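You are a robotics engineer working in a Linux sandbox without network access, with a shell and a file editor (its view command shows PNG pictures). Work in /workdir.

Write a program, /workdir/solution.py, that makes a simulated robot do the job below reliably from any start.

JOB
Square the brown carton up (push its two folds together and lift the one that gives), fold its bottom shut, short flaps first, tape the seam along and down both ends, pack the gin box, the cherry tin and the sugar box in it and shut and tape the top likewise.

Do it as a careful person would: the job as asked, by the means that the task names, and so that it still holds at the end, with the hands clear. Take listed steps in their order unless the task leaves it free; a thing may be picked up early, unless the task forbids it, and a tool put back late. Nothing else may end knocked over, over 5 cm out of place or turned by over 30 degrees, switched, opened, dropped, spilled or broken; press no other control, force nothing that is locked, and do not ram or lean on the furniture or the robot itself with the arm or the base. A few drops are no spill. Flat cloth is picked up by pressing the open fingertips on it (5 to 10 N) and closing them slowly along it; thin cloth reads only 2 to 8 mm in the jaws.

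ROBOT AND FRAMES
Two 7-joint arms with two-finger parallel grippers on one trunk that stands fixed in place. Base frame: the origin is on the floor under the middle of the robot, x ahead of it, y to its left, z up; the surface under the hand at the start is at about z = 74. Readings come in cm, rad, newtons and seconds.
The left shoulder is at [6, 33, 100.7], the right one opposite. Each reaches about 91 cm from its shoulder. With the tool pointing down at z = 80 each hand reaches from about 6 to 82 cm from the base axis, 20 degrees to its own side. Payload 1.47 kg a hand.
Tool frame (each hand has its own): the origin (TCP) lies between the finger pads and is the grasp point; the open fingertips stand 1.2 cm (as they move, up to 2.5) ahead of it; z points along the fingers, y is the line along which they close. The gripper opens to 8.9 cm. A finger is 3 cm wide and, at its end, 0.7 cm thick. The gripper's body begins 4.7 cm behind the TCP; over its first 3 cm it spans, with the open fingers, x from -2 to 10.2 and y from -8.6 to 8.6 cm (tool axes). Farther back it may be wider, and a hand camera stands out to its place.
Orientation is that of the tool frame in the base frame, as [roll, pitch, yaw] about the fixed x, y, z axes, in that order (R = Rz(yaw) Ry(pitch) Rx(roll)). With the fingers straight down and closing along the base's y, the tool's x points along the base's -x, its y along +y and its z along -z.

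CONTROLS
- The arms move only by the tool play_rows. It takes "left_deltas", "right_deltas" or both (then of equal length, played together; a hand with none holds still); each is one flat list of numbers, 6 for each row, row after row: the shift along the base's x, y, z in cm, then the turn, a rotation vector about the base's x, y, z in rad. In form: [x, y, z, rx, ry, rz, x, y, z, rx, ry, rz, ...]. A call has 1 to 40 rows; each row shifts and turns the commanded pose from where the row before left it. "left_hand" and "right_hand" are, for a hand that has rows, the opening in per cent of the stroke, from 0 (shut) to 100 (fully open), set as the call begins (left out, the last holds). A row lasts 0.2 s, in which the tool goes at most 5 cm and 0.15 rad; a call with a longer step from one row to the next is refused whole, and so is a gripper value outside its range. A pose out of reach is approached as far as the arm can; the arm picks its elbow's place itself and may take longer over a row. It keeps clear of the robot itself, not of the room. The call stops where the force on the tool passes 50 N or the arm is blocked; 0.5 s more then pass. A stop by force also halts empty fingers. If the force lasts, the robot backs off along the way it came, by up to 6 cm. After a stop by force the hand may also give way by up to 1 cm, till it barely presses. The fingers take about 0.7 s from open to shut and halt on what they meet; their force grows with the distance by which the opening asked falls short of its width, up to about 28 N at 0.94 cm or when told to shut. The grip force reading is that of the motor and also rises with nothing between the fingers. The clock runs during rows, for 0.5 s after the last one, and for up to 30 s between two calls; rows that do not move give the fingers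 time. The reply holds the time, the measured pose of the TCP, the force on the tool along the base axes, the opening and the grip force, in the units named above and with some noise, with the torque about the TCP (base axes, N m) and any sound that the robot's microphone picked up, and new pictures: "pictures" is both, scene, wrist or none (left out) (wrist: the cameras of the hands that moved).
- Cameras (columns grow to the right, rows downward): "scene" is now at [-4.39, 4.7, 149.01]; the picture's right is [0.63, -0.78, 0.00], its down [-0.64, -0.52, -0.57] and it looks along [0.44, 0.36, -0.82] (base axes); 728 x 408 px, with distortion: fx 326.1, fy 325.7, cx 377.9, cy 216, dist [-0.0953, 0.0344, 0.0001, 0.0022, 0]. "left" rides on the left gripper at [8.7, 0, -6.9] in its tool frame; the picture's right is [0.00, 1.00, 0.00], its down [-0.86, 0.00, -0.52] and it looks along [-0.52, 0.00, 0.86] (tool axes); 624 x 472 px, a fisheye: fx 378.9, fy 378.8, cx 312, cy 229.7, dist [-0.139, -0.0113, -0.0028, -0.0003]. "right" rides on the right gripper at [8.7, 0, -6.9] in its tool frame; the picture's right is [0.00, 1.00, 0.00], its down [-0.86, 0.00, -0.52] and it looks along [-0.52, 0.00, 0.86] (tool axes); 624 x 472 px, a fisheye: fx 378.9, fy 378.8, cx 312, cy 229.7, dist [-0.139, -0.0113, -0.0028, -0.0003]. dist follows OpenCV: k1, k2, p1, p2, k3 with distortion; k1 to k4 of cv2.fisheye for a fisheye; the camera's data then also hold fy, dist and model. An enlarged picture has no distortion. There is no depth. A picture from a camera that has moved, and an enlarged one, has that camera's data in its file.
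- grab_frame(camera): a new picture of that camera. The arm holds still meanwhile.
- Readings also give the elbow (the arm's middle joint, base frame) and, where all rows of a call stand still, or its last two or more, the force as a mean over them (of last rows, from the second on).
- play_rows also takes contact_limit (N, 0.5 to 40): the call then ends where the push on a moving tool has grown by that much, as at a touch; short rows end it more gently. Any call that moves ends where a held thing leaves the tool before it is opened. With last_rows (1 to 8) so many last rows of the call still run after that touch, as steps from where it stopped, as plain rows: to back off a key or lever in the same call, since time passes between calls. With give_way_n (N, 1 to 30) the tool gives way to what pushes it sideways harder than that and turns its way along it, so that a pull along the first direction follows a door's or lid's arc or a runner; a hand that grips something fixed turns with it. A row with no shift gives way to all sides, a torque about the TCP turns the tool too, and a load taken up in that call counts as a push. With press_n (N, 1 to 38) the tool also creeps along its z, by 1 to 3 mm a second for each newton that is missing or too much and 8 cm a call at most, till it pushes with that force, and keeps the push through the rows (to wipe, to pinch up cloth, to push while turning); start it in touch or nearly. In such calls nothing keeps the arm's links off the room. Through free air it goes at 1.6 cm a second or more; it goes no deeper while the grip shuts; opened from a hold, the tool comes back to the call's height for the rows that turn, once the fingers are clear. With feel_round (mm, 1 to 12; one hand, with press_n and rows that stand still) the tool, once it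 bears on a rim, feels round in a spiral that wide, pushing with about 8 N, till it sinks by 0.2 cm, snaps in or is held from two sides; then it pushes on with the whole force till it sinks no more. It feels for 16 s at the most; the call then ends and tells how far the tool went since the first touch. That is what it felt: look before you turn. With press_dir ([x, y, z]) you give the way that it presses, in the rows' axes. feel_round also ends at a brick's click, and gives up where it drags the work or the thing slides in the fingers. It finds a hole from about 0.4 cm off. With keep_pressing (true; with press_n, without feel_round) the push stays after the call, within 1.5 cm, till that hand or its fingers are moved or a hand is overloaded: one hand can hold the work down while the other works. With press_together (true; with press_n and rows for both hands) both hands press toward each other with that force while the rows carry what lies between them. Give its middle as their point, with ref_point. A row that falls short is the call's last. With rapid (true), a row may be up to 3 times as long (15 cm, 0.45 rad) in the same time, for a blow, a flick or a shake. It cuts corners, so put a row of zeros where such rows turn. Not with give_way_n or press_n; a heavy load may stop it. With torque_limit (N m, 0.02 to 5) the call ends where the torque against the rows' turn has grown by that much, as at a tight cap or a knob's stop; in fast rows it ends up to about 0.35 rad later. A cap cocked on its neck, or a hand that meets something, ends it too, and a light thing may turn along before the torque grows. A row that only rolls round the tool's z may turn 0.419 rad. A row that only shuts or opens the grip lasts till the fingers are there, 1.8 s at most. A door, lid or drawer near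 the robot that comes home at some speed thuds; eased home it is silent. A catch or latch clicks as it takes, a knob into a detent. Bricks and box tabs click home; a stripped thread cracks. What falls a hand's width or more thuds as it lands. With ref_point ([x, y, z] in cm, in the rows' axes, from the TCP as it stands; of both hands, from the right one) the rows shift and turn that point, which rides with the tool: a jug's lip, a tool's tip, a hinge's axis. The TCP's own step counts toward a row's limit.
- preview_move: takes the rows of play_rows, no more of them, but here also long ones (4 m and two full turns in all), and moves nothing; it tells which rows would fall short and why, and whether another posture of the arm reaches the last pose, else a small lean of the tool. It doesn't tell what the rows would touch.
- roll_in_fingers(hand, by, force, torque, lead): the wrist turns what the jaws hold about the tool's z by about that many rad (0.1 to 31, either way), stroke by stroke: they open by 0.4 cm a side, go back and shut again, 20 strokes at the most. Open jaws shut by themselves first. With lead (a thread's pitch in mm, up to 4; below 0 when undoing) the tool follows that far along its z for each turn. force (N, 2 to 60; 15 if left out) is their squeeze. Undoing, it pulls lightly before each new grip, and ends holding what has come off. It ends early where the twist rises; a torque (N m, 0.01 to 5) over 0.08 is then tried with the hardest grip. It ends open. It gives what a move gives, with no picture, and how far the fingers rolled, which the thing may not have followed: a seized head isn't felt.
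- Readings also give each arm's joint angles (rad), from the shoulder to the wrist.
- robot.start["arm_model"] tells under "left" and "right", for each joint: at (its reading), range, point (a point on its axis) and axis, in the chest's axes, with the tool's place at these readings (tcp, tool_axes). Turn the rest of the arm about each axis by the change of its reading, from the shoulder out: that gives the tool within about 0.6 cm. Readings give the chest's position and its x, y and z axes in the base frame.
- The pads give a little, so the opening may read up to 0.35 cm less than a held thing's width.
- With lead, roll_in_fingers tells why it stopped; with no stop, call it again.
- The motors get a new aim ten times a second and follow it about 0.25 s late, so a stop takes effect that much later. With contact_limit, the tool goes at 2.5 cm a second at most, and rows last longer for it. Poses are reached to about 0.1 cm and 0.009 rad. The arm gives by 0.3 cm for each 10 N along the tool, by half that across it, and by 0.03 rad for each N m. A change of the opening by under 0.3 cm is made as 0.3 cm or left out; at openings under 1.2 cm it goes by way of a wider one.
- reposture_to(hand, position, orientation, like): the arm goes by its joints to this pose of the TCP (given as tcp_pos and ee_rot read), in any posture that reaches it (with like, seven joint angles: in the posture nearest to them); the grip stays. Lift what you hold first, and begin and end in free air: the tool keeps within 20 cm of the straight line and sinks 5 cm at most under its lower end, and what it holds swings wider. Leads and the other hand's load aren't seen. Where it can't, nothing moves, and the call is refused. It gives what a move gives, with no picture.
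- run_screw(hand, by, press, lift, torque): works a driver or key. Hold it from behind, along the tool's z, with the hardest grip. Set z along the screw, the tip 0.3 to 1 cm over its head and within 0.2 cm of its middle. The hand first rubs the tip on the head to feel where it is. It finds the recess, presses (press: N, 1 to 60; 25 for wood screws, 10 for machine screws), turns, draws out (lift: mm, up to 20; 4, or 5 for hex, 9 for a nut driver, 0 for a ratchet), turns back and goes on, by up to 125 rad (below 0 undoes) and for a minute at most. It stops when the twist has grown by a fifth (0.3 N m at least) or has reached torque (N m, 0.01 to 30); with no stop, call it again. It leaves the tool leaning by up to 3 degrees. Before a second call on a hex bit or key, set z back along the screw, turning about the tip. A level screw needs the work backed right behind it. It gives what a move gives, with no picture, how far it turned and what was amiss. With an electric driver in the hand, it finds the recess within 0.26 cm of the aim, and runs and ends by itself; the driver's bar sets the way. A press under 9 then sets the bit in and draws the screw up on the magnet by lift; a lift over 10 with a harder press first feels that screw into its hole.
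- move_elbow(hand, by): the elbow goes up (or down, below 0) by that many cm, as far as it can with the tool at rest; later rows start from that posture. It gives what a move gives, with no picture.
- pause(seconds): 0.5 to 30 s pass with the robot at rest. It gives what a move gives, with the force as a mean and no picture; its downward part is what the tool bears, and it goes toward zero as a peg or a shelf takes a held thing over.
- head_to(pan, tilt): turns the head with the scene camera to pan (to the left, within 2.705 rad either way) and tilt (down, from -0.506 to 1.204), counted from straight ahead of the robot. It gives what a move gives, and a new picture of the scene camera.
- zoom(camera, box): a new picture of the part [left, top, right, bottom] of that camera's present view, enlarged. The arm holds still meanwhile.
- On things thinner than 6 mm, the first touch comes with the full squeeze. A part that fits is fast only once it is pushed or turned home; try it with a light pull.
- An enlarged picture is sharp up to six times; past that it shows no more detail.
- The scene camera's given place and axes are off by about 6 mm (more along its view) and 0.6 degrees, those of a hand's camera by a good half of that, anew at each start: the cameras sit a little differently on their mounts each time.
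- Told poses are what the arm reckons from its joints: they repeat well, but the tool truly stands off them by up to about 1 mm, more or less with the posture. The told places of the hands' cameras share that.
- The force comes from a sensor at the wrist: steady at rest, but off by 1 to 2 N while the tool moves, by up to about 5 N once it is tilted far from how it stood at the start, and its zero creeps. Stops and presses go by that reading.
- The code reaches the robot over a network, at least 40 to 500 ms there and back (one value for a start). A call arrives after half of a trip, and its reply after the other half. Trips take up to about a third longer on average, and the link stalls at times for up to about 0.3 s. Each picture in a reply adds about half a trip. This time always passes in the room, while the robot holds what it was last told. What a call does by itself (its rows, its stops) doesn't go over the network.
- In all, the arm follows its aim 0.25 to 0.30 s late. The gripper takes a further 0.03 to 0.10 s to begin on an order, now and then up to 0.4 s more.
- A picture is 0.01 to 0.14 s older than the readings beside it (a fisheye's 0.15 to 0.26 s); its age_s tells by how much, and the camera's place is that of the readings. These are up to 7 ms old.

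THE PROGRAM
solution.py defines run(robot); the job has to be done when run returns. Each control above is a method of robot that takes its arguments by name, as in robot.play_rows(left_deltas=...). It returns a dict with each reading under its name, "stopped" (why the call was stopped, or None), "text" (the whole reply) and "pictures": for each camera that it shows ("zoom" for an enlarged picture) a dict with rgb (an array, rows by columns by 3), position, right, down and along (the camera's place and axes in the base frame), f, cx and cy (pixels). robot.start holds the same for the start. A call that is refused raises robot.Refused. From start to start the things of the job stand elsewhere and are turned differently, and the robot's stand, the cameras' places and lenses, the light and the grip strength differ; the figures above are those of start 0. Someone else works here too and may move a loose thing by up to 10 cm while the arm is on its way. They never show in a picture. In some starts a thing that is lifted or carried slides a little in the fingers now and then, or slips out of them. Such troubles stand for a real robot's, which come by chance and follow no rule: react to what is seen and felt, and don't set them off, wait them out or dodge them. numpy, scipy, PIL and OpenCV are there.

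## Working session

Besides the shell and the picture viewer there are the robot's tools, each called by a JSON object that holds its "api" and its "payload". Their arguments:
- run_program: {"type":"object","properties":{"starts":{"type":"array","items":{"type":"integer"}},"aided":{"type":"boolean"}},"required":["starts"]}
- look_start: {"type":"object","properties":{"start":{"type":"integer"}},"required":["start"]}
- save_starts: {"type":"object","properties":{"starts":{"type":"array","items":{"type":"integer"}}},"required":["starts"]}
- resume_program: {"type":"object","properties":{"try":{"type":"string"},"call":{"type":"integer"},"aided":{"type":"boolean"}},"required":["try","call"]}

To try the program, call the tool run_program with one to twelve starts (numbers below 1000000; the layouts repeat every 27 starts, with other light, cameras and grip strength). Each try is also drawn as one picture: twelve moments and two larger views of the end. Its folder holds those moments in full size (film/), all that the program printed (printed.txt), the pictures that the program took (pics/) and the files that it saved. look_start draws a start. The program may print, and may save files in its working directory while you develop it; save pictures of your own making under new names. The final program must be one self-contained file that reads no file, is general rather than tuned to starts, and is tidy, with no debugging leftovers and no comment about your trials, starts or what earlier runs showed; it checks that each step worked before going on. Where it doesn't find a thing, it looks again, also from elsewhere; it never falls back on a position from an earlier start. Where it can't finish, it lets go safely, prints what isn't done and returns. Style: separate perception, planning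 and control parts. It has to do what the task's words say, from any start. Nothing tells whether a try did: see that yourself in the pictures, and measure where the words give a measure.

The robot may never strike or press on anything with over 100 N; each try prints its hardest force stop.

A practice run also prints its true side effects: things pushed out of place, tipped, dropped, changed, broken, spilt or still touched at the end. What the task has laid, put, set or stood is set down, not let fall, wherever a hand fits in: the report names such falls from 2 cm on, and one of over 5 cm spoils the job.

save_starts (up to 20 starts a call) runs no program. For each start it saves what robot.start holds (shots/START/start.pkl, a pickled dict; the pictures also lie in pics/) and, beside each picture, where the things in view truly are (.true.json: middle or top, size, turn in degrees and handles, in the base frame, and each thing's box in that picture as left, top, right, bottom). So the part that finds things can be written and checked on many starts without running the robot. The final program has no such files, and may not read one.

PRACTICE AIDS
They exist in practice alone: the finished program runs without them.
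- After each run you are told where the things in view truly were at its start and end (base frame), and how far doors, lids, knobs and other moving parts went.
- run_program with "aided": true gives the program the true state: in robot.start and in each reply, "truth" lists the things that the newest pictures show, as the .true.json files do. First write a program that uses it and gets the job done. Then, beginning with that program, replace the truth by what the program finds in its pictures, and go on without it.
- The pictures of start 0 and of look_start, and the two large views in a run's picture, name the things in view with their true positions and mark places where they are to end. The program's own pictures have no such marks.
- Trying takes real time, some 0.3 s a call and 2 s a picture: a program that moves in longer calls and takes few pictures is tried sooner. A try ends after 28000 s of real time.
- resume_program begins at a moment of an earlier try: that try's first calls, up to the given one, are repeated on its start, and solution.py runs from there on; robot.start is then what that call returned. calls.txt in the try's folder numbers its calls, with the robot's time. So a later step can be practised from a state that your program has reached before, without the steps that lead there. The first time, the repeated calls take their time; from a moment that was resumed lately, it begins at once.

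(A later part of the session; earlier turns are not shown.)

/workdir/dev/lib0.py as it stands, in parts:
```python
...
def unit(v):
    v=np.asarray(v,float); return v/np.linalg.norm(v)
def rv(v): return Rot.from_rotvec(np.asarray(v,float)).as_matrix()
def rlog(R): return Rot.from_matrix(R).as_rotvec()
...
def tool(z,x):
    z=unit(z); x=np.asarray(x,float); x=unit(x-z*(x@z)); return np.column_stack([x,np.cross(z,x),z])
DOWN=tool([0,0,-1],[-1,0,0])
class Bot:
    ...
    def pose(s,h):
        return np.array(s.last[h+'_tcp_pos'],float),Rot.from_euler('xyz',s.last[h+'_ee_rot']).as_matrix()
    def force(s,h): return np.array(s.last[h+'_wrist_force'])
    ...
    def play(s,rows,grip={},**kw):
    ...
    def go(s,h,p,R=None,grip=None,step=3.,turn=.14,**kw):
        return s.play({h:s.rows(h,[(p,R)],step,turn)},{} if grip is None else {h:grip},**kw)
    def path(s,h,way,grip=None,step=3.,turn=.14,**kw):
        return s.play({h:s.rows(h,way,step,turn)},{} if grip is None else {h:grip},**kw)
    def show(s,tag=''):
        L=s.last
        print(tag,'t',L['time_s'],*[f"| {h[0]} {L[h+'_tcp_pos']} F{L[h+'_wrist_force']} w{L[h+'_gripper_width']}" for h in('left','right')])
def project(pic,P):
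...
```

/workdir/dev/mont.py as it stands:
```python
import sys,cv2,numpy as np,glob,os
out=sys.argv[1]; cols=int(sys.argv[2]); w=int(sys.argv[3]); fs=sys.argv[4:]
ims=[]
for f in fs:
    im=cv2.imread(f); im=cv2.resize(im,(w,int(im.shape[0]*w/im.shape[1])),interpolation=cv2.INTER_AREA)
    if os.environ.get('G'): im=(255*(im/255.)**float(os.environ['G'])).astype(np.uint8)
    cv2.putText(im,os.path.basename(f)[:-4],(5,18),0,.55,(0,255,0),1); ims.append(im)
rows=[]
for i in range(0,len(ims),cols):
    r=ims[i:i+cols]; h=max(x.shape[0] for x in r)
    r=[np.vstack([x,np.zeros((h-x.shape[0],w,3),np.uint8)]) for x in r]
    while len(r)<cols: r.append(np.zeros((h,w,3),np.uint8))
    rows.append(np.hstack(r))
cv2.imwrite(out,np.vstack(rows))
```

View /workdir/pics/a.png

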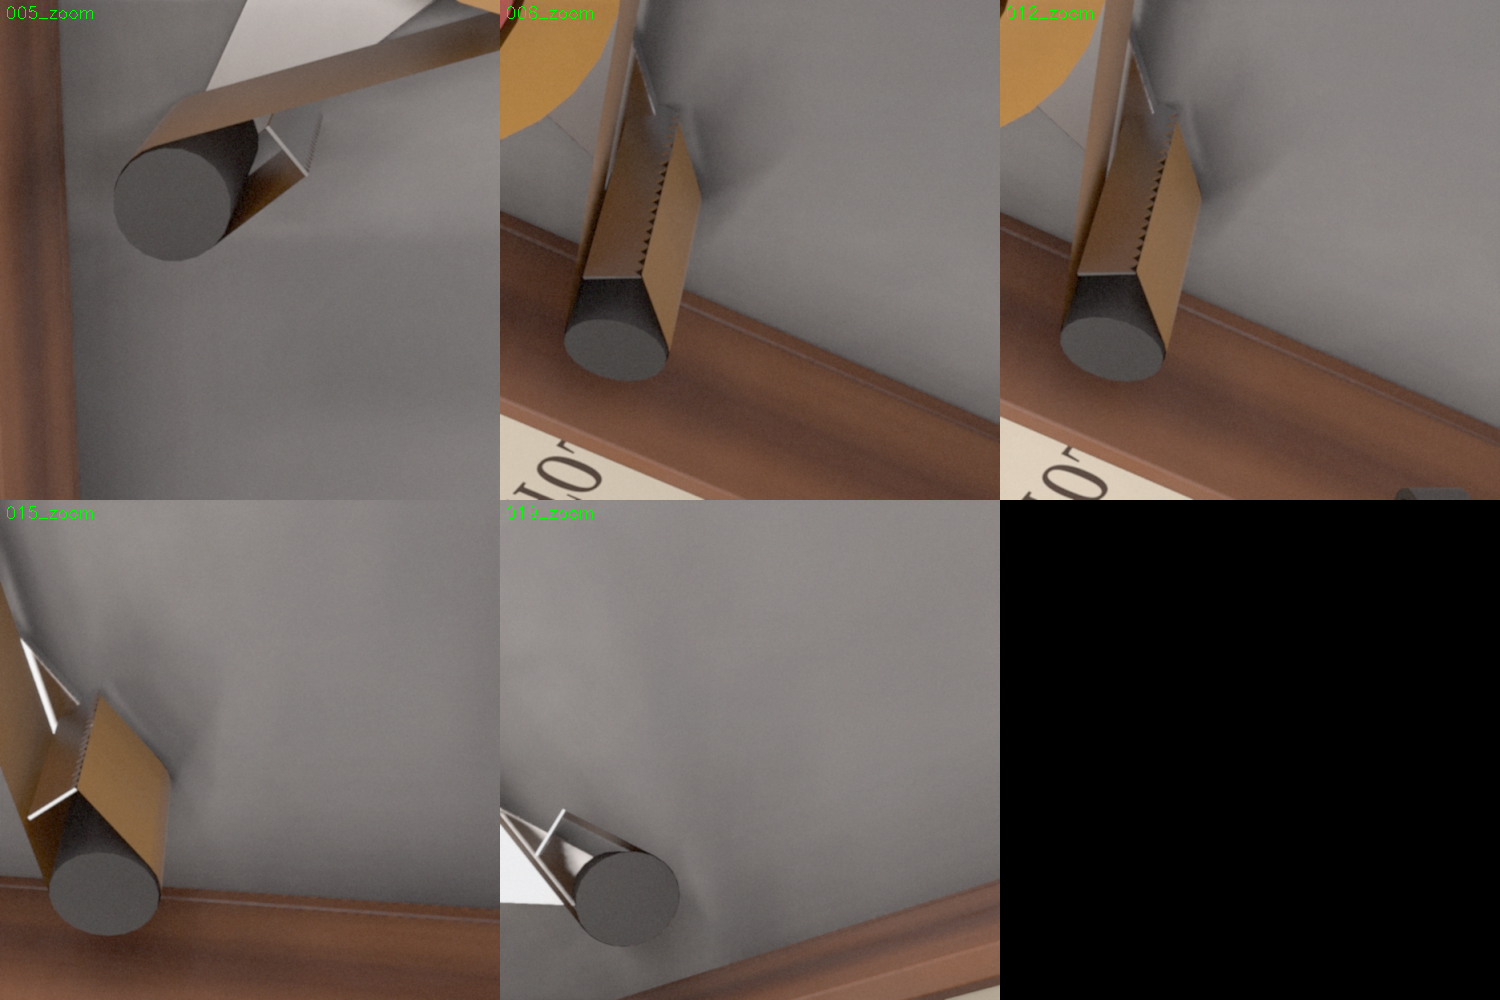

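```bash
cd /workdir/dev; cat >> lib0.py <<'E'
def rays(pic,uv):
    uv=np.atleast_2d(np.asarray(uv,float))
    u=(uv[:,0]-pic['cx'])/pic['f']; v=(uv[:,1]-pic['cy'])/pic.get('fy',pic['f'])
    k=pic.get('dist'); m=pic.get('model')
    if m=='fisheye':
        d=np.hypot(u,v)+1e-12; t=d.copy()
        for _ in range(10):
            f=t*(1+k[0]*t**2+k[1]*t**4+k[2]*t**6+k[3]*t**8)-d
            t=t-f/np.maximum(1+3*k[0]*t**2+5*k[1]*t**4+7*k[2]*t**6+9*k[3]*t**8,.1)
        x,y,z=u/d*np.sin(t),v/d*np.sin(t),np.cos(t)
    else:
        x,y=u.copy(),v.copy()
        if k is not None:
            for _ in range(10):
                r2=x*x+y*y; g=1+k[0]*r2+k[1]*r2**2+k[4]*r2**3
                x,y=(u-2*k[2]*x*y-k[3]*(r2+2*x*x))/g,(v-k[2]*(r2+2*y*y)-2*k[3]*x*y)/g
        z=np.ones_like(x)
    D=np.outer(x,pic['right'])+np.outer(y,pic['down'])+np.outer(z,pic['along'])
    return D/np.linalg.norm(D,axis=1,keepdims=True)
def onplane(pic,uv,z):
    D=rays(pic,uv); return pic['position']+D*((z-pic['position'][2])/D[:,2])[:,None]
def load(f):
    d=json.load(open(f[:-4]+'.json'))
    d={k:(np.array(v) if isinstance(v,list) else v) for k,v in d.items()}
    d['rgb']=cv2.imread(f)[:,:,::-1].copy(); return d
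def ortho(pic,o,ex,ey,nx,ny,res):
    X,Y=np.meshgrid(np.arange(nx)*res,np.arange(ny)*res)
    P=np.asarray(o)+X.reshape(-1,1)*np.asarray(ex)+Y.reshape(-1,1)*np.asarray(ey)
    uv=project(pic,P).reshape(ny,nx,2).astype(np.float32)
    return cv2.remap(pic['rgb'],uv[...,0],uv[...,1],cv2.INTER_LINEAR)
def triang(obs):
    A=np.zeros((3,3));b=np.zeros(3)
    for pic,uv in obs:
        d=rays(pic,uv)[0]; M=np.eye(3)-np.outer(d,d); A+=M; b+=M@pic['position']
    p=np.linalg.solve(A,b); return p,[np.round(project(pic,p)[0]-uv,1) for pic,uv in obs]
E
cat > /tmp/t.py <<'E'
import sys; sys.path.insert(0,'/workdir/dev')
from lib0 import *
np.set_printoptions(precision=2,suppress=True)
D='/workdir/runs/005_start0/pics/'
P=[load(D+f'{n:03d}_zoom.png') for n in(5,8,12,15,19)]
s=P[0]['rgb'].shape[1]/500; print(P[0]['rgb'].shape)
def T(pts): return triang([(p,np.array(q)*s) for p,q in zip(P,pts) if q])
print('roller',T([(172,204),(116,350),(112,350),(104,393),(127,398)]))
print('blade tip',T([(306,175),(141,277),(137,274),(77,289),(64,310)]))
print('blade root',T([(268,127),(84,277),(78,274),(29,318),(38,354)]))
print('blade tip low',T([(322,115),(178,120),(174,117),(100,196),None]))
D='/workdir/runs/004_start0/pics/'
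ims=[]
for f,z in (('003_right',79.3),('007_right',78.6),('016_right',79.3)):
    p=load(D+f+'.png'); im=ortho(p,[75,-2,z],[0,-1,0],[-1,0,0],440,800,.05)
    im=(255*(im/255.)**.6).astype(np.uint8)
    for i in range(0,800,100): cv2.line(im,(0,i),(440,i),(0,255,0),1); cv2.putText(im,str(75-i//20),(0,i+12),0,.4,(0,0,255))
    for i in range(60,440,100): cv2.line(im,(i,0),(i,800),(0,255,0),1); cv2.putText(im,str(-2-i//20),(i,12),0,.4,(0,0,255))
    ims.append(im)
cv2.imwrite('/workdir/pics/a.png',np.hstack(ims)[:,:,::-1])
E
python3 /tmp/t.py
```

```text
(624, 624, 3)
roller (array([ 65.8 , -20.04,  79.76]), [array([ 2.4, -9.1]), array([-1.,  2.]), array([-2.4, -0.6]), array([2.4, 1.2]), array([ 7.1, -3.5])])
blade tip (array([ 65.22, -17.38,  79.65]), [array([  2.5, -10.5]), array([-0.4,  2.2]), array([-4.2, -0.2]), array([2.7, 0.8]), array([ 8.1, -4.8])])
blade root (array([ 64.22, -18.13,  79.67]), [array([  1.3, -11.6]), array([0. , 2.9]), array([-1.4,  0.8]), array([3.9, 0.3]), array([ 4.6, -3.5])])
blade tip low (array([ 65.23, -17.39,  74.84]), [array([-0.5, -4.4]), array([-0.1,  1.7]), array([0.8, 1.9]), array([ 2.5, -2.6])])
```

View /workdir/pics/a.png

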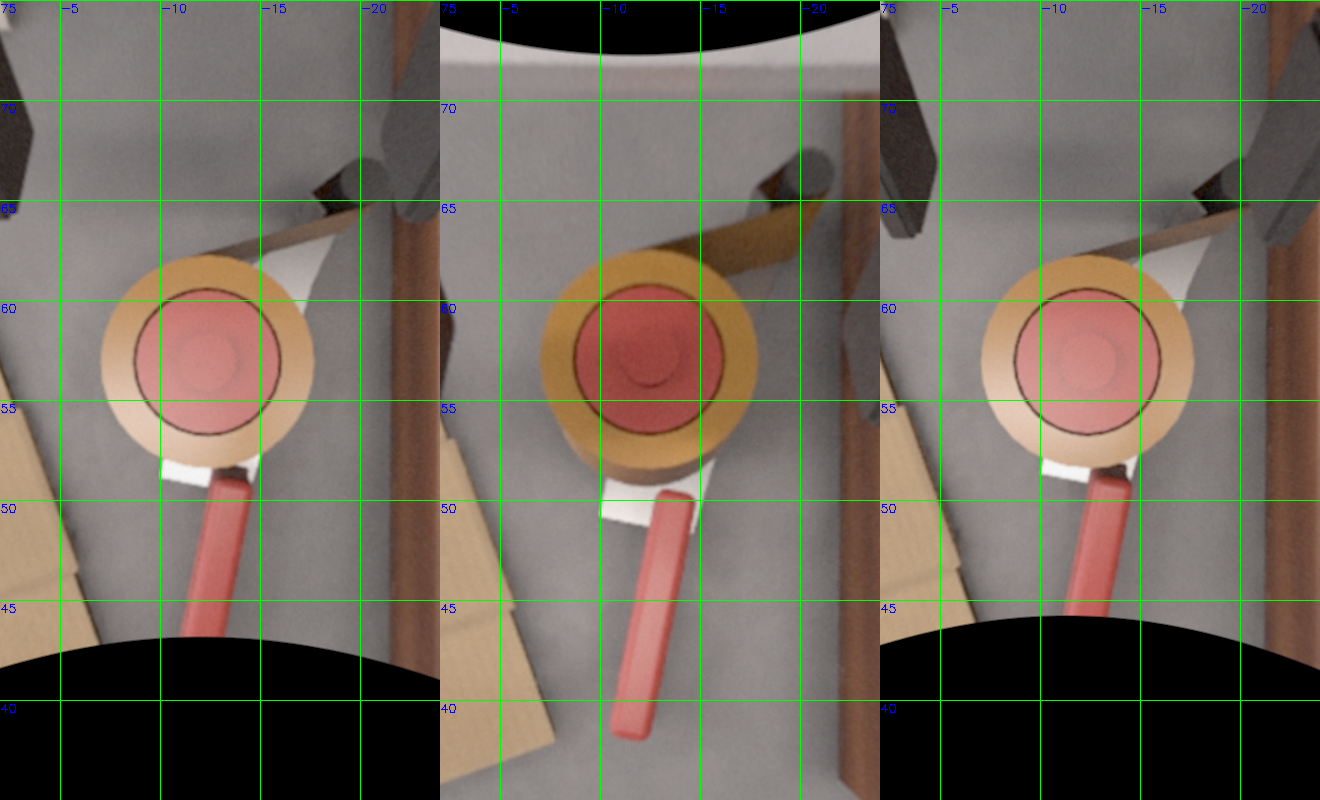

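```bash
cd /workdir/dev; cat >> lib0.py <<'E'
np.set_printoptions(precision=2,suppress=True)
def truth(b,tag='',cam='scene'):
    r=b.r.grab_frame(camera=cam); T={t['name']:t for t in r['truth']}
    s=' '.join(f"{n[13:].replace(' flap','').replace('bottom','B').replace('top','T').replace(' ','')}={t['now']:.0f}" for n,t in sorted(T.items()) if 'now' in t)
    c=T.get('brown carton'); i=T.get('brown carton inside')
    print('  #',tag,s,'|',c and (c['centre'],c['yaw'],c['tilt']),i and i['top'])
    return T
def both(b,wl,wr,step=2.,turn=.12,grip={},**kw):
    rows={'left':[],'right':[]}; cur=dict(b.cmd)
    for a,c in zip(wl,wr):
        tg={'left':a,'right':c}; d={}
        for h in tg:
            p,R=cur[h]; q,Q=tg[h] if tg[h] is not None else (p,R); Q=R if Q is None else Q; q=np.asarray(q,float)
            d[h]=np.r_[q-p,rlog(Q@R.T)]; cur[h]=(q,Q)
        n=max(1,int(np.ceil(max(max(np.linalg.norm(v[:3])/step,np.linalg.norm(v[3:])/turn) for v in d.values()))))
        for h in d: rows[h]+=[d[h]/n]*n
    return b.play(rows,grip,**kw)
Z=np.array([0,0,1.])
def tip(p,R,ahead=2.5): return np.asarray(p,float)-R[:,2]*ahead,R
E
cat > e1.py <<'E'
def run(robot):
    b=Bot(robot)
    T={t['name']:t for t in robot.start['truth']}
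    c=np.array(T['brown carton']['centre']); yaw=np.radians(T['brown carton']['yaw'])
    e=np.array([np.cos(yaw),np.sin(yaw),0]); a=np.cross(Z,e)
    print(c,e,a)
    L=c-e*12; L[2]=74; Rr=L+e*40
    robot.head_to(pan=0.15,tilt=0.9)
    RL=tool(-Z+e*0.45,-a); RR=tool(-Z-e*0.0,-a)
    both(b,[tip(L-e*2.5+Z*20,RL),tip(L-e*2.5+Z*3,RL)],[tip(Rr+e*2.5+Z*20,RR),tip(Rr+e*2.5+Z*3,RR)],grip={'left':0,'right':0},step=3)
    b.show('above')
    b.go('left',*tip(L-e*2.5-Z*1,RL),contact_limit=3,step=.3); b.show('l touch')
    b.go('right',*tip(Rr+e*2.5-Z*1,RR),contact_limit=3,step=.3); b.show('r touch')
    both(b,[tip(L-e*1.2+Z*.5,RL)],[tip(Rr+e*1.2+Z*.2,RR)],step=.5,pictures='both'); b.show()
    for i in range(8):
        both(b,[None],[(b.cmd['right'][0]-e*.25,None)],step=.25); b.show(f'push{i}')
        if i%2: truth(b)
        if abs(b.force('right')@e)>15: break
    robot.grab_frame(camera='right')
E
cat lib0.py e1.py > ../solution.py
```

```text
(no output)
```

{"api": "run_program", "payload": {"starts": [20], "aided": true}}

```text
start 20: the program ran to its end; ended at 38 s after 19 calls; force stops 0; side effects: kit carton left is still touched; kit carton back is still touched; picture: runs/006_start20/film.png
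truly, at the start (base frame, cm): brown carton middle [56.8, 16.0, 74.2], turned -90.0 degrees; gin box middle [68.8, 40.5, 75.7], turned -85.0 degrees; brown carton inside top [52.3, 16.0, 82.3], turned -90.0 degrees; cherry tin middle [59.5, 36.7, 76.0], turned -126.0 degrees; sugar box middle [41.7, 36.4, 75.7], turned 83.0 degrees; brown carton back wall middle [56.8, 0.0, 75.1], turned to 178.0 degrees (shut 90.0, open 0.0); brown carton back bottom flap middle [47.7, 0.0, 75.1], turned to 0.0 degrees (shut 90.0, open 0.0); brown carton back top flap middle [65.9, 0.0, 75.1], turned to 0.0 degrees (shut 90.0, open 0.0); red tape gun middle [61.7, -21.8, 76.9], turned -2.0 degrees; brown carton front bottom flap middle [47.7, 16.0, 74.2], turned to 0.0 degrees (shut 90.0, open 0.0); brown carton left wall middle [56.8, 20.0, 74.8], turned to 2.0 degrees (shut 90.0, open 0.0); brown carton left bottom flap middle [48.1, 20.0, 74.8], turned to 0.0 degrees (shut 90.0, open 0.0); brown carton front top flap middle [65.9, 16.0, 74.2], turned to 0.0 degrees (shut 90.0, open 0.0); brown carton left top flap middle [65.5, 20.0, 74.8], turned to 0.0 degrees (shut 90.0, open 0.0)
truly, at the end (base frame, cm): brown carton middle [56.9, 17.6, 74.2], turned -90.0 degrees; gin box middle [68.8, 40.5, 75.7], turned -85.0 degrees; brown carton inside top [52.4, 17.5, 82.3], turned -90.0 degrees; cherry tin middle [59.5, 36.7, 76.0], turned -126.0 degrees; sugar box middle [41.7, 36.4, 75.7], turned 83.0 degrees; brown carton left wall middle [56.9, 21.6, 74.8], turned to 2.0 degrees (shut 90.0, open 0.0); brown carton right wall middle [56.9, -2.5, 74.5], turned to 2.0 degrees (shut 90.0, open 0.0); red tape gun middle [61.7, -21.8, 76.9], turned -2.0 degrees; brown carton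 left top flap middle [65.6, 21.6, 74.8], turned to 0.0 degrees (shut 90.0, open 0.0); brown carton left bottom flap middle [48.1, 21.5, 74.8], turned to 0.0 degrees (shut 90.0, open 0.0); brown carton right bottom flap middle [48.2, -2.5, 74.5], turned to -0.0 degrees (shut 90.0, open 0.0); brown carton back wall middle [56.9, 1.6, 75.1], turned to 178.0 degrees (shut 90.0, open 0.0); brown carton front bottom flap middle [47.7, 17.5, 74.2], turned to 0.0 degrees (shut 90.0, open 0.0); brown carton back bottom flap middle [47.8, 1.5, 75.1], turned to 0.0 degrees (shut 90.0, open 0.0); brown carton back top flap middle [66.0, 1.6, 75.1], turned to 0.0 degrees (shut 90.0, open 0.0); bar caddy middle [67.4, -46.5, 76.9], turned -90.0 degrees
truly, parts that move: brown carton back wall turns from 90 (shut) to 0 (open) degrees: 178 at the start, 178 to 178 on the way, 178 at the end; brown carton back bottom flap turns from 90 (shut) to 0 (open) degrees: 0 at the start, 0 to 0 on the way, 0 at the end; brown carton back top flap turns from 90 (shut) to 0 (open) degrees: 0 at the start, 0 to 0 on the way, 0 at the end; brown carton front bottom flap turns from 90 (shut) to 0 (open) degrees: 0 at the start, 0 to 0 on the way, 0 at the end; brown carton left wall turns from 90 (shut) to 0 (open) degrees: 2 at the start, 2 to 2 on the way, 2 at the end; brown carton left bottom flap turns from 90 (shut) to 0 (open) degrees: 0 at the start, 0 to 0 on the way, 0 at the end; brown carton front top flap turns from 90 (shut) to 0 (open) degrees: 0 at the start, 0 to 0 on the way, 0 at the end; brown carton left top flap turns from 90 (shut) to 0 (open) degrees: 0 at the start, 0 to 0 on the way, 0 at the end
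 [56.9, 31.22, 90.41] F[-0.3, 0.2, -0.1] w0.0 | r [56.76, -14.41, 90.25] F[0.0, 0.3, 0.0] w0.0
STOP stopped in row 20 (left hand): the arm was blocked (forearm on something outside); the commanded pose is now the measured one stopped in row 20 (left hand): the arm was blocked (forearm on something outside); the commanded pose is now the measured one
l touch t 11.2 | l [57.07, 31.06, 85.75] F[-0.2, -0.3, -0.2] w0.0 | r [56.75, -14.41, 90.24] F[-0.1, 0.1, -0.1] w0.0
STOP stopped in row 10 (right hand): the force on the tool changed by as much as was asked; the commanded pose now lies on the row's line, as far along as the tool got stopped in row 10 (right hand): the force on the tool changed by as much as was asked; the commanded pose now lies on the row's line, as far along as the tool got
r touch t 22.6 | l [57.07, 31.05, 85.76] F[-0.1, -0.5, -0.1] w0.0 | r [56.74, -14.4, 76.43] F[0.0, -0.1, 0.5] w0.0
 t 27.2 | l [56.82, 30.21, 76.92] F[0.2, -0.7, 0.4] w0.0 | r [56.75, -13.34, 76.66] F[0.1, -0.2, -0.1] w0.0
push0 t 28.6 | l [56.8, 30.2, 76.9] F[0.2, -0.7, 0.5] w0.0 | r [56.81, -13.03, 76.67] F[0.0, -0.7, 0.3] w0.0
push1 t 29.6 | l [56.8, 30.2, 76.9] F[0.0, -0.7, 0.5] w0.0 | r [56.74, -12.83, 76.66] F[-0.1, -0.6, 0.2] w0.0
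  #  backB=0 backT=0 backwall=178 frontB=0 leftB=0 leftT=0 leftwall=2 rightB=-0 rightwall=2 | ([56.8, 16.5, 74.2], -90.0, 0) [52.3, 16.5, 82.3]
push2 t 31.1 | l [56.8, 30.2, 76.9] F[0.2, -0.6, 0.4] w0.0 | r [56.79, -12.52, 76.67] F[-0.2, -0.5, 0.2] w0.0
push3 t 32.1 | l [56.8, 30.2, 76.9] F[0.1, -0.7, 0.4] w0.0 | r [56.74, -12.32, 76.68] F[-0.1, -0.6, 0.2] w0.0
  #  backB=0 backT=0 backwall=178 frontB=0 frontT=0 leftB=0 leftT=0 leftwall=2 rightB=-0 rightwall=2 | ([56.8, 16.9, 74.2], -90.0, 0) [52.3, 16.9, 82.3]
push4 t 33.4 | l [56.8, 30.2, 76.9] F[0.1, 0.3, 1.1] w0.0 | r [56.81, -12.05, 76.67] F[-0.4, -1.3, 0.5] w0.0
push5 t 34.4 | l [56.8, 30.23, 76.9] F[-0.1, 1.5, 2.1] w0.0 | r [56.83, -12.01, 76.66] F[-0.4, -3.9, 1.8] w0.0
  #  backB=0 backT=0 backwall=178 frontB=0 frontT=0 leftB=0 leftT=0 leftwall=2 rightB=-0 rightwall=2 | ([56.8, 17.3, 74.2], -90.0, 0) [52.3, 17.3, 82.3]
push6 t 35.8 | l [56.87, 30.32, 76.91] F[-0.3, 2.9, 2.2] w0.0 | r [56.84, -11.81, 76.66] F[-0.4, -4.6, 0.7] w0.0
push7 t 36.8 | l [56.9, 30.37, 76.94] F[-0.2, 4.1, 2.5] w0.0 | r [56.84, -11.7, 76.65] F[-0.4, -6.4, 1.1] w0.0
  #  backB=0 backT=0 backwall=178 frontB=0 leftB=0 leftT=0 leftwall=2 rightB=-0 rightwall=2 | ([56.9, 17.5, 74.2], -90.0, 0) [52.4, 17.5, 82.3]
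```

```bash
cd /workdir; d=$(ls -d runs/* | tail -1); head -8 $d/printed.txt; ls $d/pics; G=0.8 python3 dev/mont.py pics/a.png 2 728 $(ls $d/pics/*scene.png | sed -n '2p;3p') $(ls $d/pics/*left.png | tail -1) $(ls $d/pics/*right.png | tail -1)
```

```text
[56.8 16.  74.2] [ 0. -1.  0.] [ 1.  0. -0.]
STOP stopped in row 12 (left hand): the arm was blocked (forearm on something outside); the commanded pose is now the measured one stopped in row 12 (left hand): the arm was blocked (forearm on something outside); the commanded pose is now the measured one
above t 5.4 | l [56.9, 31.22, 90.41] F[-0.3, 0.2, -0.1] w0.0 | r [56.76, -14.41, 90.25] F[0.0, 0.3, 0.0] w0.0
STOP stopped in row 20 (left hand): the arm was blocked (forearm on something outside); the commanded pose is now the measured one stopped in row 20 (left hand): the arm was blocked (forearm on something outside); the commanded pose is now the measured one
l touch t 11.2 | l [57.07, 31.06, 85.75] F[-0.2, -0.3, -0.2] w0.0 | r [56.75, -14.41, 90.24] F[-0.1, 0.1, -0.1] w0.0
STOP stopped in row 10 (right hand): the force on the tool changed by as much as was asked; the commanded pose now lies on the row's line, as far along as the tool got stopped in row 10 (right hand): the force on the tool changed by as much as was asked; the commanded pose now lies on the row's line, as far along as the tool got
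r touch t 22.6 | l [57.07, 31.05, 85.76] F[-0.1, -0.5, -0.1] w0.0 | r [56.74, -14.4, 76.43] F[0.0, -0.1, 0.5] w0.0
 t 27.2 | l [56.82, 30.21, 76.92] F[0.2, -0.7, 0.4] w0.0 | r [56.75, -13.34, 76.66] F[0.1, -0.2, -0.1] w0.0
000_left.json
000_left.png
000_right.json
000_right.png
000_scene.json
000_scene.png
001_scene.json
001_scene.png
008_left.json
008_left.png
008_right.json
008_right.png
008_scene.json
008_scene.png
011_scene.json
011_scene.png
014_scene.json
014_scene.png
017_scene.json
017_scene.png
020_scene.json
020_scene.png
021_right.json
021_right.png
```

View /workdir/pics/a.png

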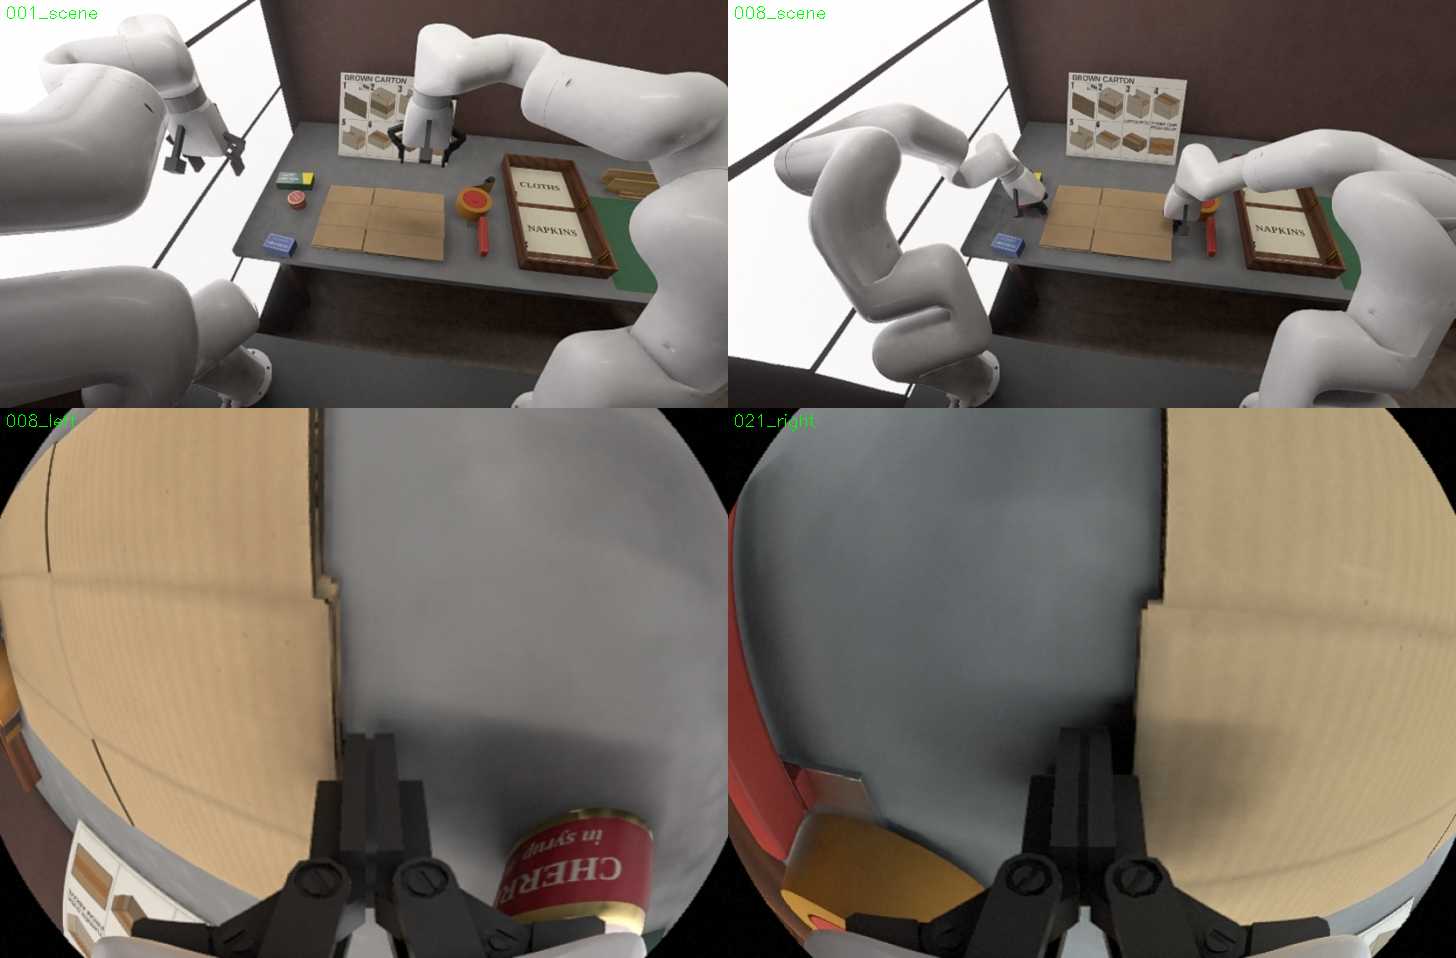

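```bash
cd /workdir/dev; cat > /tmp/t.py <<'E'
import sys; sys.path.insert(0,'/workdir/dev')
from lib0 import *
ims=[]
for s in range(27):
    d=pickle.load(open(f'/workdir/shots/{s}/start.pkl','rb')); p=d['pictures']['scene']
    im=ortho(p,[110,70,74],[0,-1,0],[-1,0,0],300,225,.4)
    im=(255*(im/255.)**.7).astype(np.uint8)
    for x in range(20,111,10): cv2.line(im,(0,int((110-x)/.4)),(300 if x%50==0 else 8,int((110-x)/.4)),(0,255,0),1)
    for y in range(-50,71,10): cv2.line(im,(int((70-y)/.4),0),(int((70-y)/.4),225 if y%50==0 else 8),(0,255,0),1)
    cv2.putText(im,str(s),(260,215),0,.7,(255,255,0),2)
    ims.append(im)
ims+= [0*im]*3
cv2.imwrite('/workdir/pics/a.png',np.vstack([np.hstack(ims[i*6:i*6+6]) for i in range(5)])[:,:,::-1])
E
python3 /tmp/t.py
```

```text
(no output)
```

View /workdir/pics/a.png

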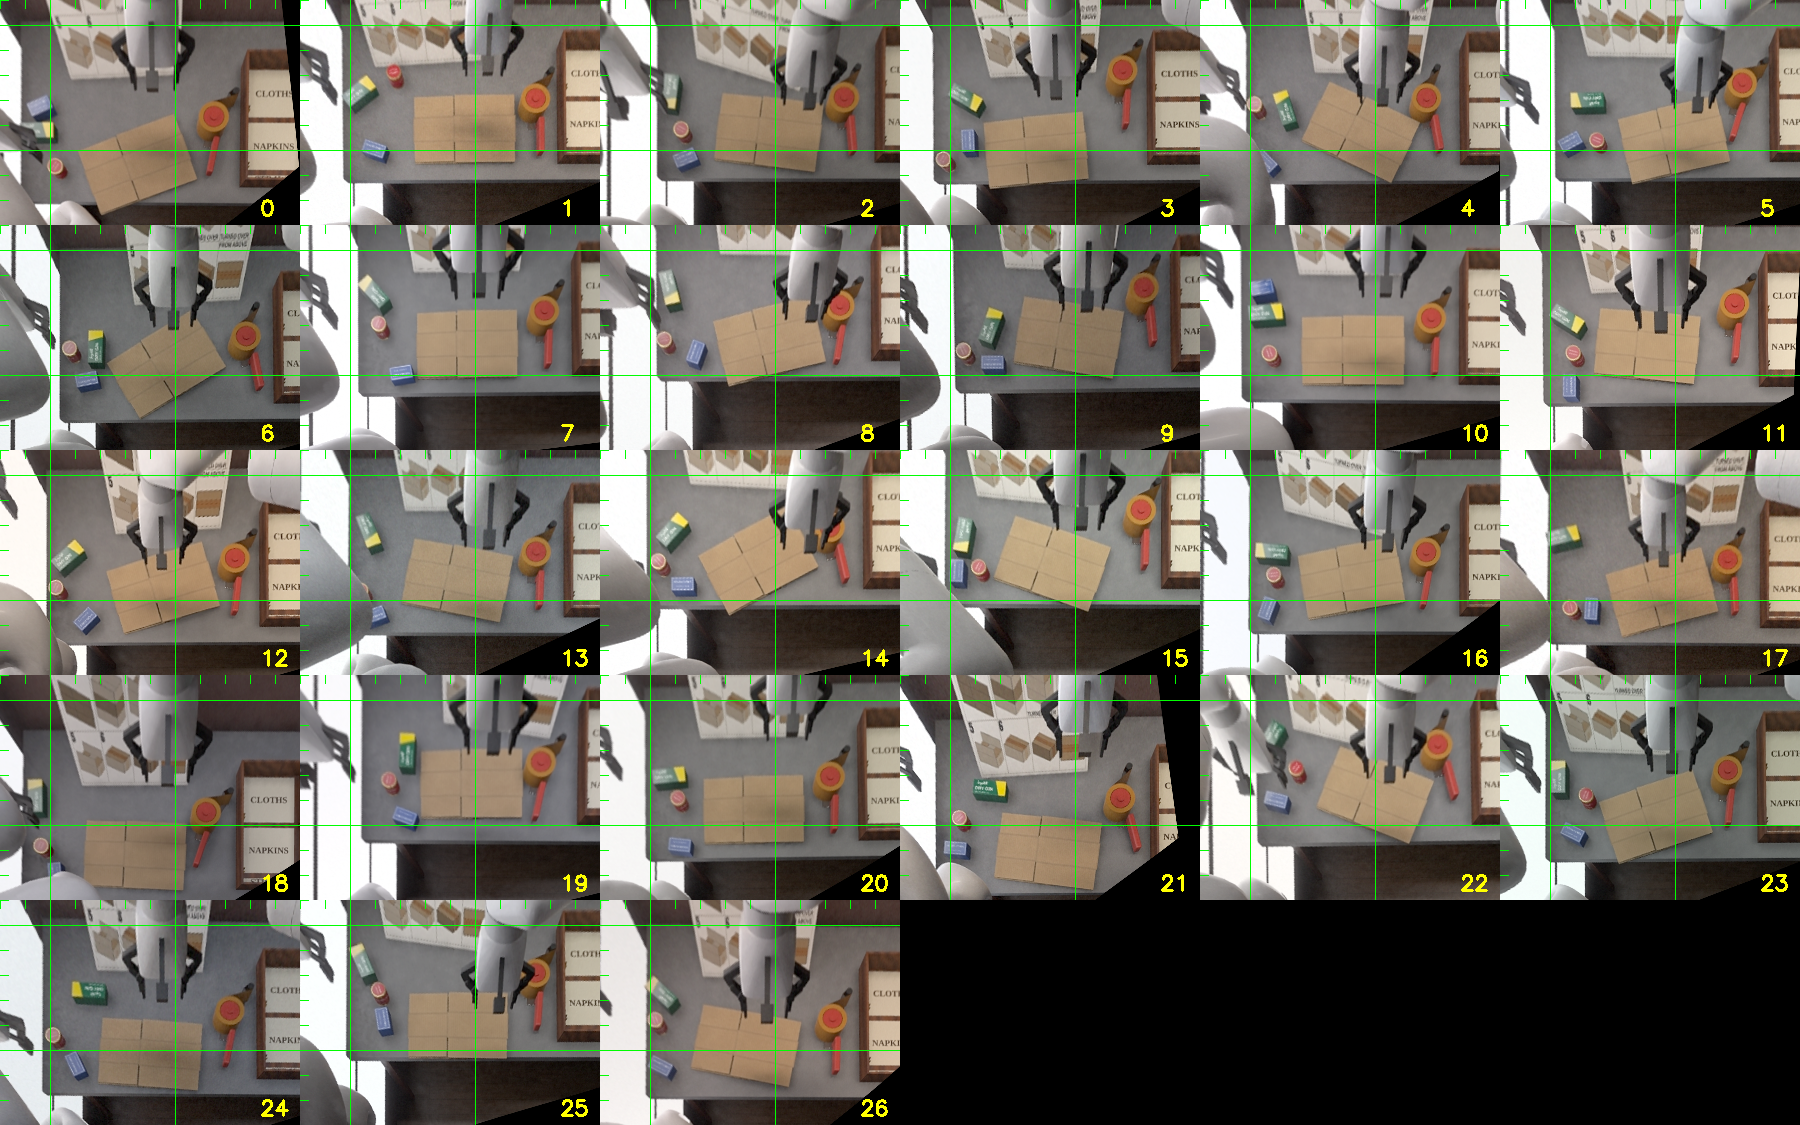

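```bash
cd /workdir/dev; cat > kin0.py <<'E'
class Arm:
    def __init__(s,start,h):
        m=start['arm_model'][h]; C=np.array(start['chest axes']).T; o=np.array(start['chest position'])
        s.at=np.array(m['at']); s.lo,s.hi=np.array(m['range']).T
        s.pt=np.array(m['point'])@C.T+o; s.ax=np.array([unit(a) for a in m['axis']])@C.T
        s.tcp=C@m['tcp']+o; A=C@np.array(m['tool_axes']).T; s.R=tool(A[:,2],A[:,0])
        s.K=[np.array([[0,-a[2],a[1]],[a[2],0,-a[0]],[-a[1],a[0],0]]) for a in s.ax]
    def fk(s,q):
        R=np.eye(3); t=np.zeros(3); P=[]; A=[]
        for i in range(7):
            P.append(R@s.pt[i]+t); A.append(R@s.ax[i])
            d=q[i]-s.at[i]; K=s.K[i]; Q=np.eye(3)+np.sin(d)*K+(1-np.cos(d))*K@K
            t=t+R@(s.pt[i]-Q@s.pt[i]); R=R@Q
        return R@s.tcp+t,R@s.R,np.array(P),np.array(A)
    def jac(s,q):
        p,R,P,A=s.fk(q); return p,R,np.vstack([np.cross(A,p-P).T/30,A.T]),P,A
    def ik(s,p,R,q,n=60):
        q=np.array(q,float)
        for _ in range(n):
            a,B,J,P,A=s.jac(q); e=np.r_[(p-a)/30,rlog(R@B.T)]
            if np.abs(e).max()<2e-4: return q,True
            d=J.T@np.linalg.solve(J@J.T+1e-4*np.eye(6),e); d*=min(1,.3/np.abs(d).max())
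            q=np.clip(q+d,s.lo,s.hi)
        return q,False
    def track(s,q,way):
        out=[]
        for p,R in way:
            a,B=s.fk(q)[:2]; w=rlog(R@B.T); n=int(max(np.linalg.norm(p-a)/2,np.linalg.norm(w)/.08))+1
            for k in range(1,n+1): q,ok=s.ik(a+(p-a)*k/n,rv(w*k/n)@B,q)
            out.append((q,ok))
        return out
E
cat > /tmp/t.py <<'E'
exec(open('/workdir/dev/lib0.py').read()); exec(open('/workdir/dev/kin0.py').read())
np.set_printoptions(precision=3,suppress=True)
d=pickle.load(open(f'/workdir/shots/0/start.pkl','rb'))
for h,tg,rot in(('left',[27.53,54.89,101.42],[3.063, 0.002, 3.141]),('right',[45.68, -23.02, 105.7],[3.142, 0.004, 3.131])):
    A=Arm(d,h); print(A.at, A.track(A.at,[(np.array(tg),Rot.from_euler('xyz',rot).as_matrix())]))
    print(A.fk(np.zeros(7)))
print('obs L [-0.935, -0.646, 0.141, 2.482, 0.035, 1.243, 2.311] R [0.428, -0.241, -0.157, 2.032, -0.04, 1.346, -2.847]')
A=Arm(d,'right'); print(A.track([0.433, -0.239, -0.152, 2.035, -0.035, 1.34, -2.85],[(np.array([55.64, -7.37, 95.56]),DOWN)]),'obs [0.517, 0.305, -0.047, 1.684, 0.017, 1.15, -2.677]')
for s in range(0,27,2):
    d=pickle.load(open(f'/workdir/shots/{s}/start.pkl','rb')); print(s,d['left_joint angles'],d['left_elbow'],d['right_joint angles'])
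E
python3 /tmp/t.py
```

```text
[-0.785 -0.941  0.286  2.593  0.232  1.471  2.506] [(array([-0.938, -0.65 ,  0.146,  2.484,  0.038,  1.244,  2.311]), True)]
(array([ -4.125,  33.   , 188.947]), array([[-1.,  0.,  0.],
       [-0., -1., -0.],
       [ 0., -0.,  1.]]), array([[  5.987,  33.012, 100.71 ],
       [  5.987,  33.012, 100.71 ],
       [  5.98 ,  33.01 , 130.014],
       [ 11.232,  33.013, 130.011],
       [  3.481,  33.014, 164.261],
       [  3.481,  33.014, 164.261],
       [ -4.122,  33.005, 173.967]]), array([[ 0.,  0., -1.],
       [-0.,  1.,  0.],
       [ 0.,  0., -1.],
       [-0.,  1.,  0.],
       [-0.,  0., -1.],
       [-0.,  1.,  0.],
       [-0.,  0., -1.]]))
[ 0.734  0.318  0.08   1.488 -0.025  1.337 -2.326] [(array([ 0.456, -0.246, -0.184,  2.037, -0.047,  1.344, -2.843]), True)]
(array([ -4.082, -32.97 , 188.944]), array([[-1.,  0., -0.],
       [-0., -1.,  0.],
       [-0.,  0.,  1.]]), array([[  6.013, -32.988, 100.71 ],
       [  6.013, -32.988, 100.71 ],
       [  6.016, -32.989, 130.012],
       [ 11.267, -32.99 , 130.009],
       [  3.512, -32.983, 164.256],
       [  3.512, -32.983, 164.256],
       [ -4.09 , -32.981, 173.964]]), array([[ 0.,  0.,  1.],
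       [-0.,  1.,  0.],
       [ 0., -0.,  1.],
       [-0.,  1., -0.],
       [-0.,  0.,  1.],
       [-0.,  1., -0.],
       [-0.,  0.,  1.]]))
obs L [-0.935, -0.646, 0.141, 2.482, 0.035, 1.243, 2.311] R [0.428, -0.241, -0.157, 2.032, -0.04, 1.346, -2.847]
[(array([ 0.528,  0.305, -0.059,  1.685,  0.02 ,  1.152, -2.678]), True)] obs [0.517, 0.305, -0.047, 1.684, 0.017, 1.15, -2.677]
0 [-0.784, -0.941, 0.286, 2.594, 0.232, 1.471, 2.506] [-7.6, 17.3, 122.01] [0.733, 0.318, 0.08, 1.489, -0.026, 1.337, -2.327]
2 [-0.888, -0.571, 0.709, 2.281, 0.37, 1.33, 2.787] [0.79, 21.18, 127.51] [0.515, 0.012, 0.073, 1.946, -0.002, 1.185, -2.555]
4 [-1.522, -0.407, 1.147, 2.161, 0.401, 1.185, 2.574] [10.31, 23.22, 128.5] [0.515, 0.159, 0.192, 1.738, -0.031, 1.25, -2.428]
6 [-1.072, -0.721, 0.717, 2.295, 0.452, 1.445, 2.588] [1.19, 17.0, 125.31] [0.538, 0.183, 0.192, 1.684, -0.037, 1.278, -2.407]
8 [-0.714, -0.663, 0.517, 2.197, 0.309, 1.543, 2.84] [-3.19, 21.6, 126.6] [0.204, 0.075, 0.353, 1.874, -0.028, 1.197, -2.576]
10 [-1.148, -0.613, 0.745, 2.093, 0.401, 1.531, 2.621] [3.6, 19.1, 126.9] [0.297, 0.241, 0.377, 1.588, -0.091, 1.33, -2.456]
12 [-1.393, -0.421, 0.955, 1.915, 0.342, 1.484, 2.63] [8.59, 23.21, 128.69] [0.642, 0.25, 0.115, 1.71, -0.03, 1.185, -2.377]
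14 [-1.199, -0.745, 0.763, 2.454, 0.506, 1.311, 2.414] [3.21, 15.8, 124.81] [0.538, 0.023, 0.065, 1.859, -0.003, 1.262, -2.539]
16 [-0.887, -0.609, 0.435, 2.189, 0.244, 1.517, 2.606] [-0.41, 21.68, 127.5] [0.476, 0.138, 0.22, 1.714, -0.031, 1.292, -2.438]
18 [-1.047, -0.688, 0.532, 2.536, 0.347, 1.243, 2.407] [0.8, 18.59, 126.2] [0.768, 0.054, 0.079, 1.702, -0.003, 1.386, -2.297]
20 [-0.93, -0.536, 0.515, 2.129, 0.255, 1.492, 2.646] [1.51, 22.62, 128.19] [0.176, 0.337, 0.503, 1.445, -0.162, 1.4, -2.459]
22 [-0.941, -0.449, 0.894, 2.236, 0.367, 1.222, 2.913] [3.6, 22.7, 128.49] [0.367, 0.094, 0.291, 1.817, -0.028, 1.234, -2.475]
24 [-0.845, -0.894, 0.354, 2.456, 0.274, 1.55, 2.52] [-5.79, 17.0, 122.91] [0.637, 0.222, 0.115, 1.604, -0.028, 1.318, -2.384]
26 [-0.745, -0.565, 0.284, 2.196, 0.152, 1.494, 2.627] [-1.4, 24.11, 128.11] [0.775, 0.068, 0.08, 1.717, -0.005, 1.354, -2.286]
```

```bash
cd /workdir/dev; cat >> kin0.py <<'E'
def spheres(A,q):
    p,R,P,X=A.fk(q)
    S=[(P[3]+X[3]*4,7),(P[3]-X[3]*4,7),(P[2],7),((P[1]+P[2])/2,8),(P[4]+X[5]*3.5,5.5),(P[4]-X[5]*3.5,5.5)]
    f0=P[4]+X[4]*(X[4]@(P[3]-P[4]))
    for t in(0,.25,.5,.75): S.append((f0+(P[4]-f0)*t,6.5))
    for t in(15,20,25): S.append((p-R[:,2]*t,5))
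    return np.array([s[0] for s in S]),np.array([s[1] for s in S])
def score(A,q,wall):
    C,r=spheres(A,q)
    clear=min((wall-C[:,1]-r).min(),(C[:,2]-r-80).min())
    m=np.minimum(q-A.lo,A.hi-q).min()
    return min(clear,10)+min(m,.5)*20-abs(q[2])*.5-abs(q[4])*.5
def posture(A,way,wall=55,q0=None):
    best=None; p,R=way[0]
    az=np.arctan2(p[1]-A.pt[0][1],p[0]-6)*A.ax[0][2]
    for j1 in(-.8,-.4,0,.4,.8):
      for j7 in(-2,0,2):
        q,ok=A.ik(p,R,[az+j1,.2,-j1,1.8,0,1.2,j7])
        if not ok: continue
        tr=A.track(q,way)
        s=min(score(A,x,wall)-(0 if ok else 50) for x,ok in tr)
        if best is None or s>best[0]: best=(s,q)
    return best
def repost(b,h,way,wall=55):
    A=Arm(b.r.start,h); s,q=posture(A,way,wall); p,R=way[0]
    b.last=b.r.reposture_to(hand=h,position=[float(x) for x in p],orientation=[float(x) for x in Rot.from_matrix(R).as_euler('xyz')],like=[float(x) for x in q])
    print('repost',h,round(s,1),q,b.last[h+'_joint angles'],b.last['stopped'])
    b.cmd[h]=b.pose(h)
E
sed -i "s/print('STOP',s.last\['stopped'\], s.last\['text'\].split('\\\\n')\[-1\])/print('STOP',str(s.last['stopped'])[:95])/" lib0.py; grep -n STOP lib0.py
cat > e1.py <<'E'
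def run(robot):
    b=Bot(robot)
    T={t['name']:t for t in robot.start['truth']}
    c=np.array(T['brown carton']['centre']); yaw=np.radians(T['brown carton']['yaw'])
    e=np.array([np.cos(yaw),np.sin(yaw),0]); a=np.cross(Z,e)
    L=c-e*12; L[2]=74; Rr=L+e*40
    robot.head_to(pan=0.15,tilt=0.9)
    RL=tool(-Z+e*0.45,a); RR=tool(-Z-e*0.3,a)
    repost(b,'right',[tip(Rr+e*2.5+Z*25,RR),tip(Rr,RR)])
    repost(b,'left',[tip(L-e*2.5+Z*25,RL),tip(L,RL)],52)
    both(b,[tip(L-e*1.2+Z*.45,RL)],[tip(Rr+e*1.5+Z*.35,RR)],grip={'left':0,'right':0},step=3); b.show()
    b.go('right',b.cmd['right'][0]-e*4,contact_limit=5,step=.3); b.show('push')
    truth(b)
    H=L+e*24.3; 
    p0=b.cmd['right'][0]+RR[:,2]*2.5
    for i in range(8):
        b.go('right',b.cmd['right'][0]-e*.2,step=.25); b.show(f'push{i}')
        if abs(b.force('right')@e)>10: break
    truth(b)
    for i in range(8):
        b.go('right',b.cmd['right'][0]-e*(.03+.03*i)+Z*.5,step=.25); b.show(f'lift{i}')
        if i%2: truth(b)
E
cat lib0.py kin0.py e1.py > ../solution.py
```

```text
41:                print('STOP',str(s.last['stopped'])[:95])
```

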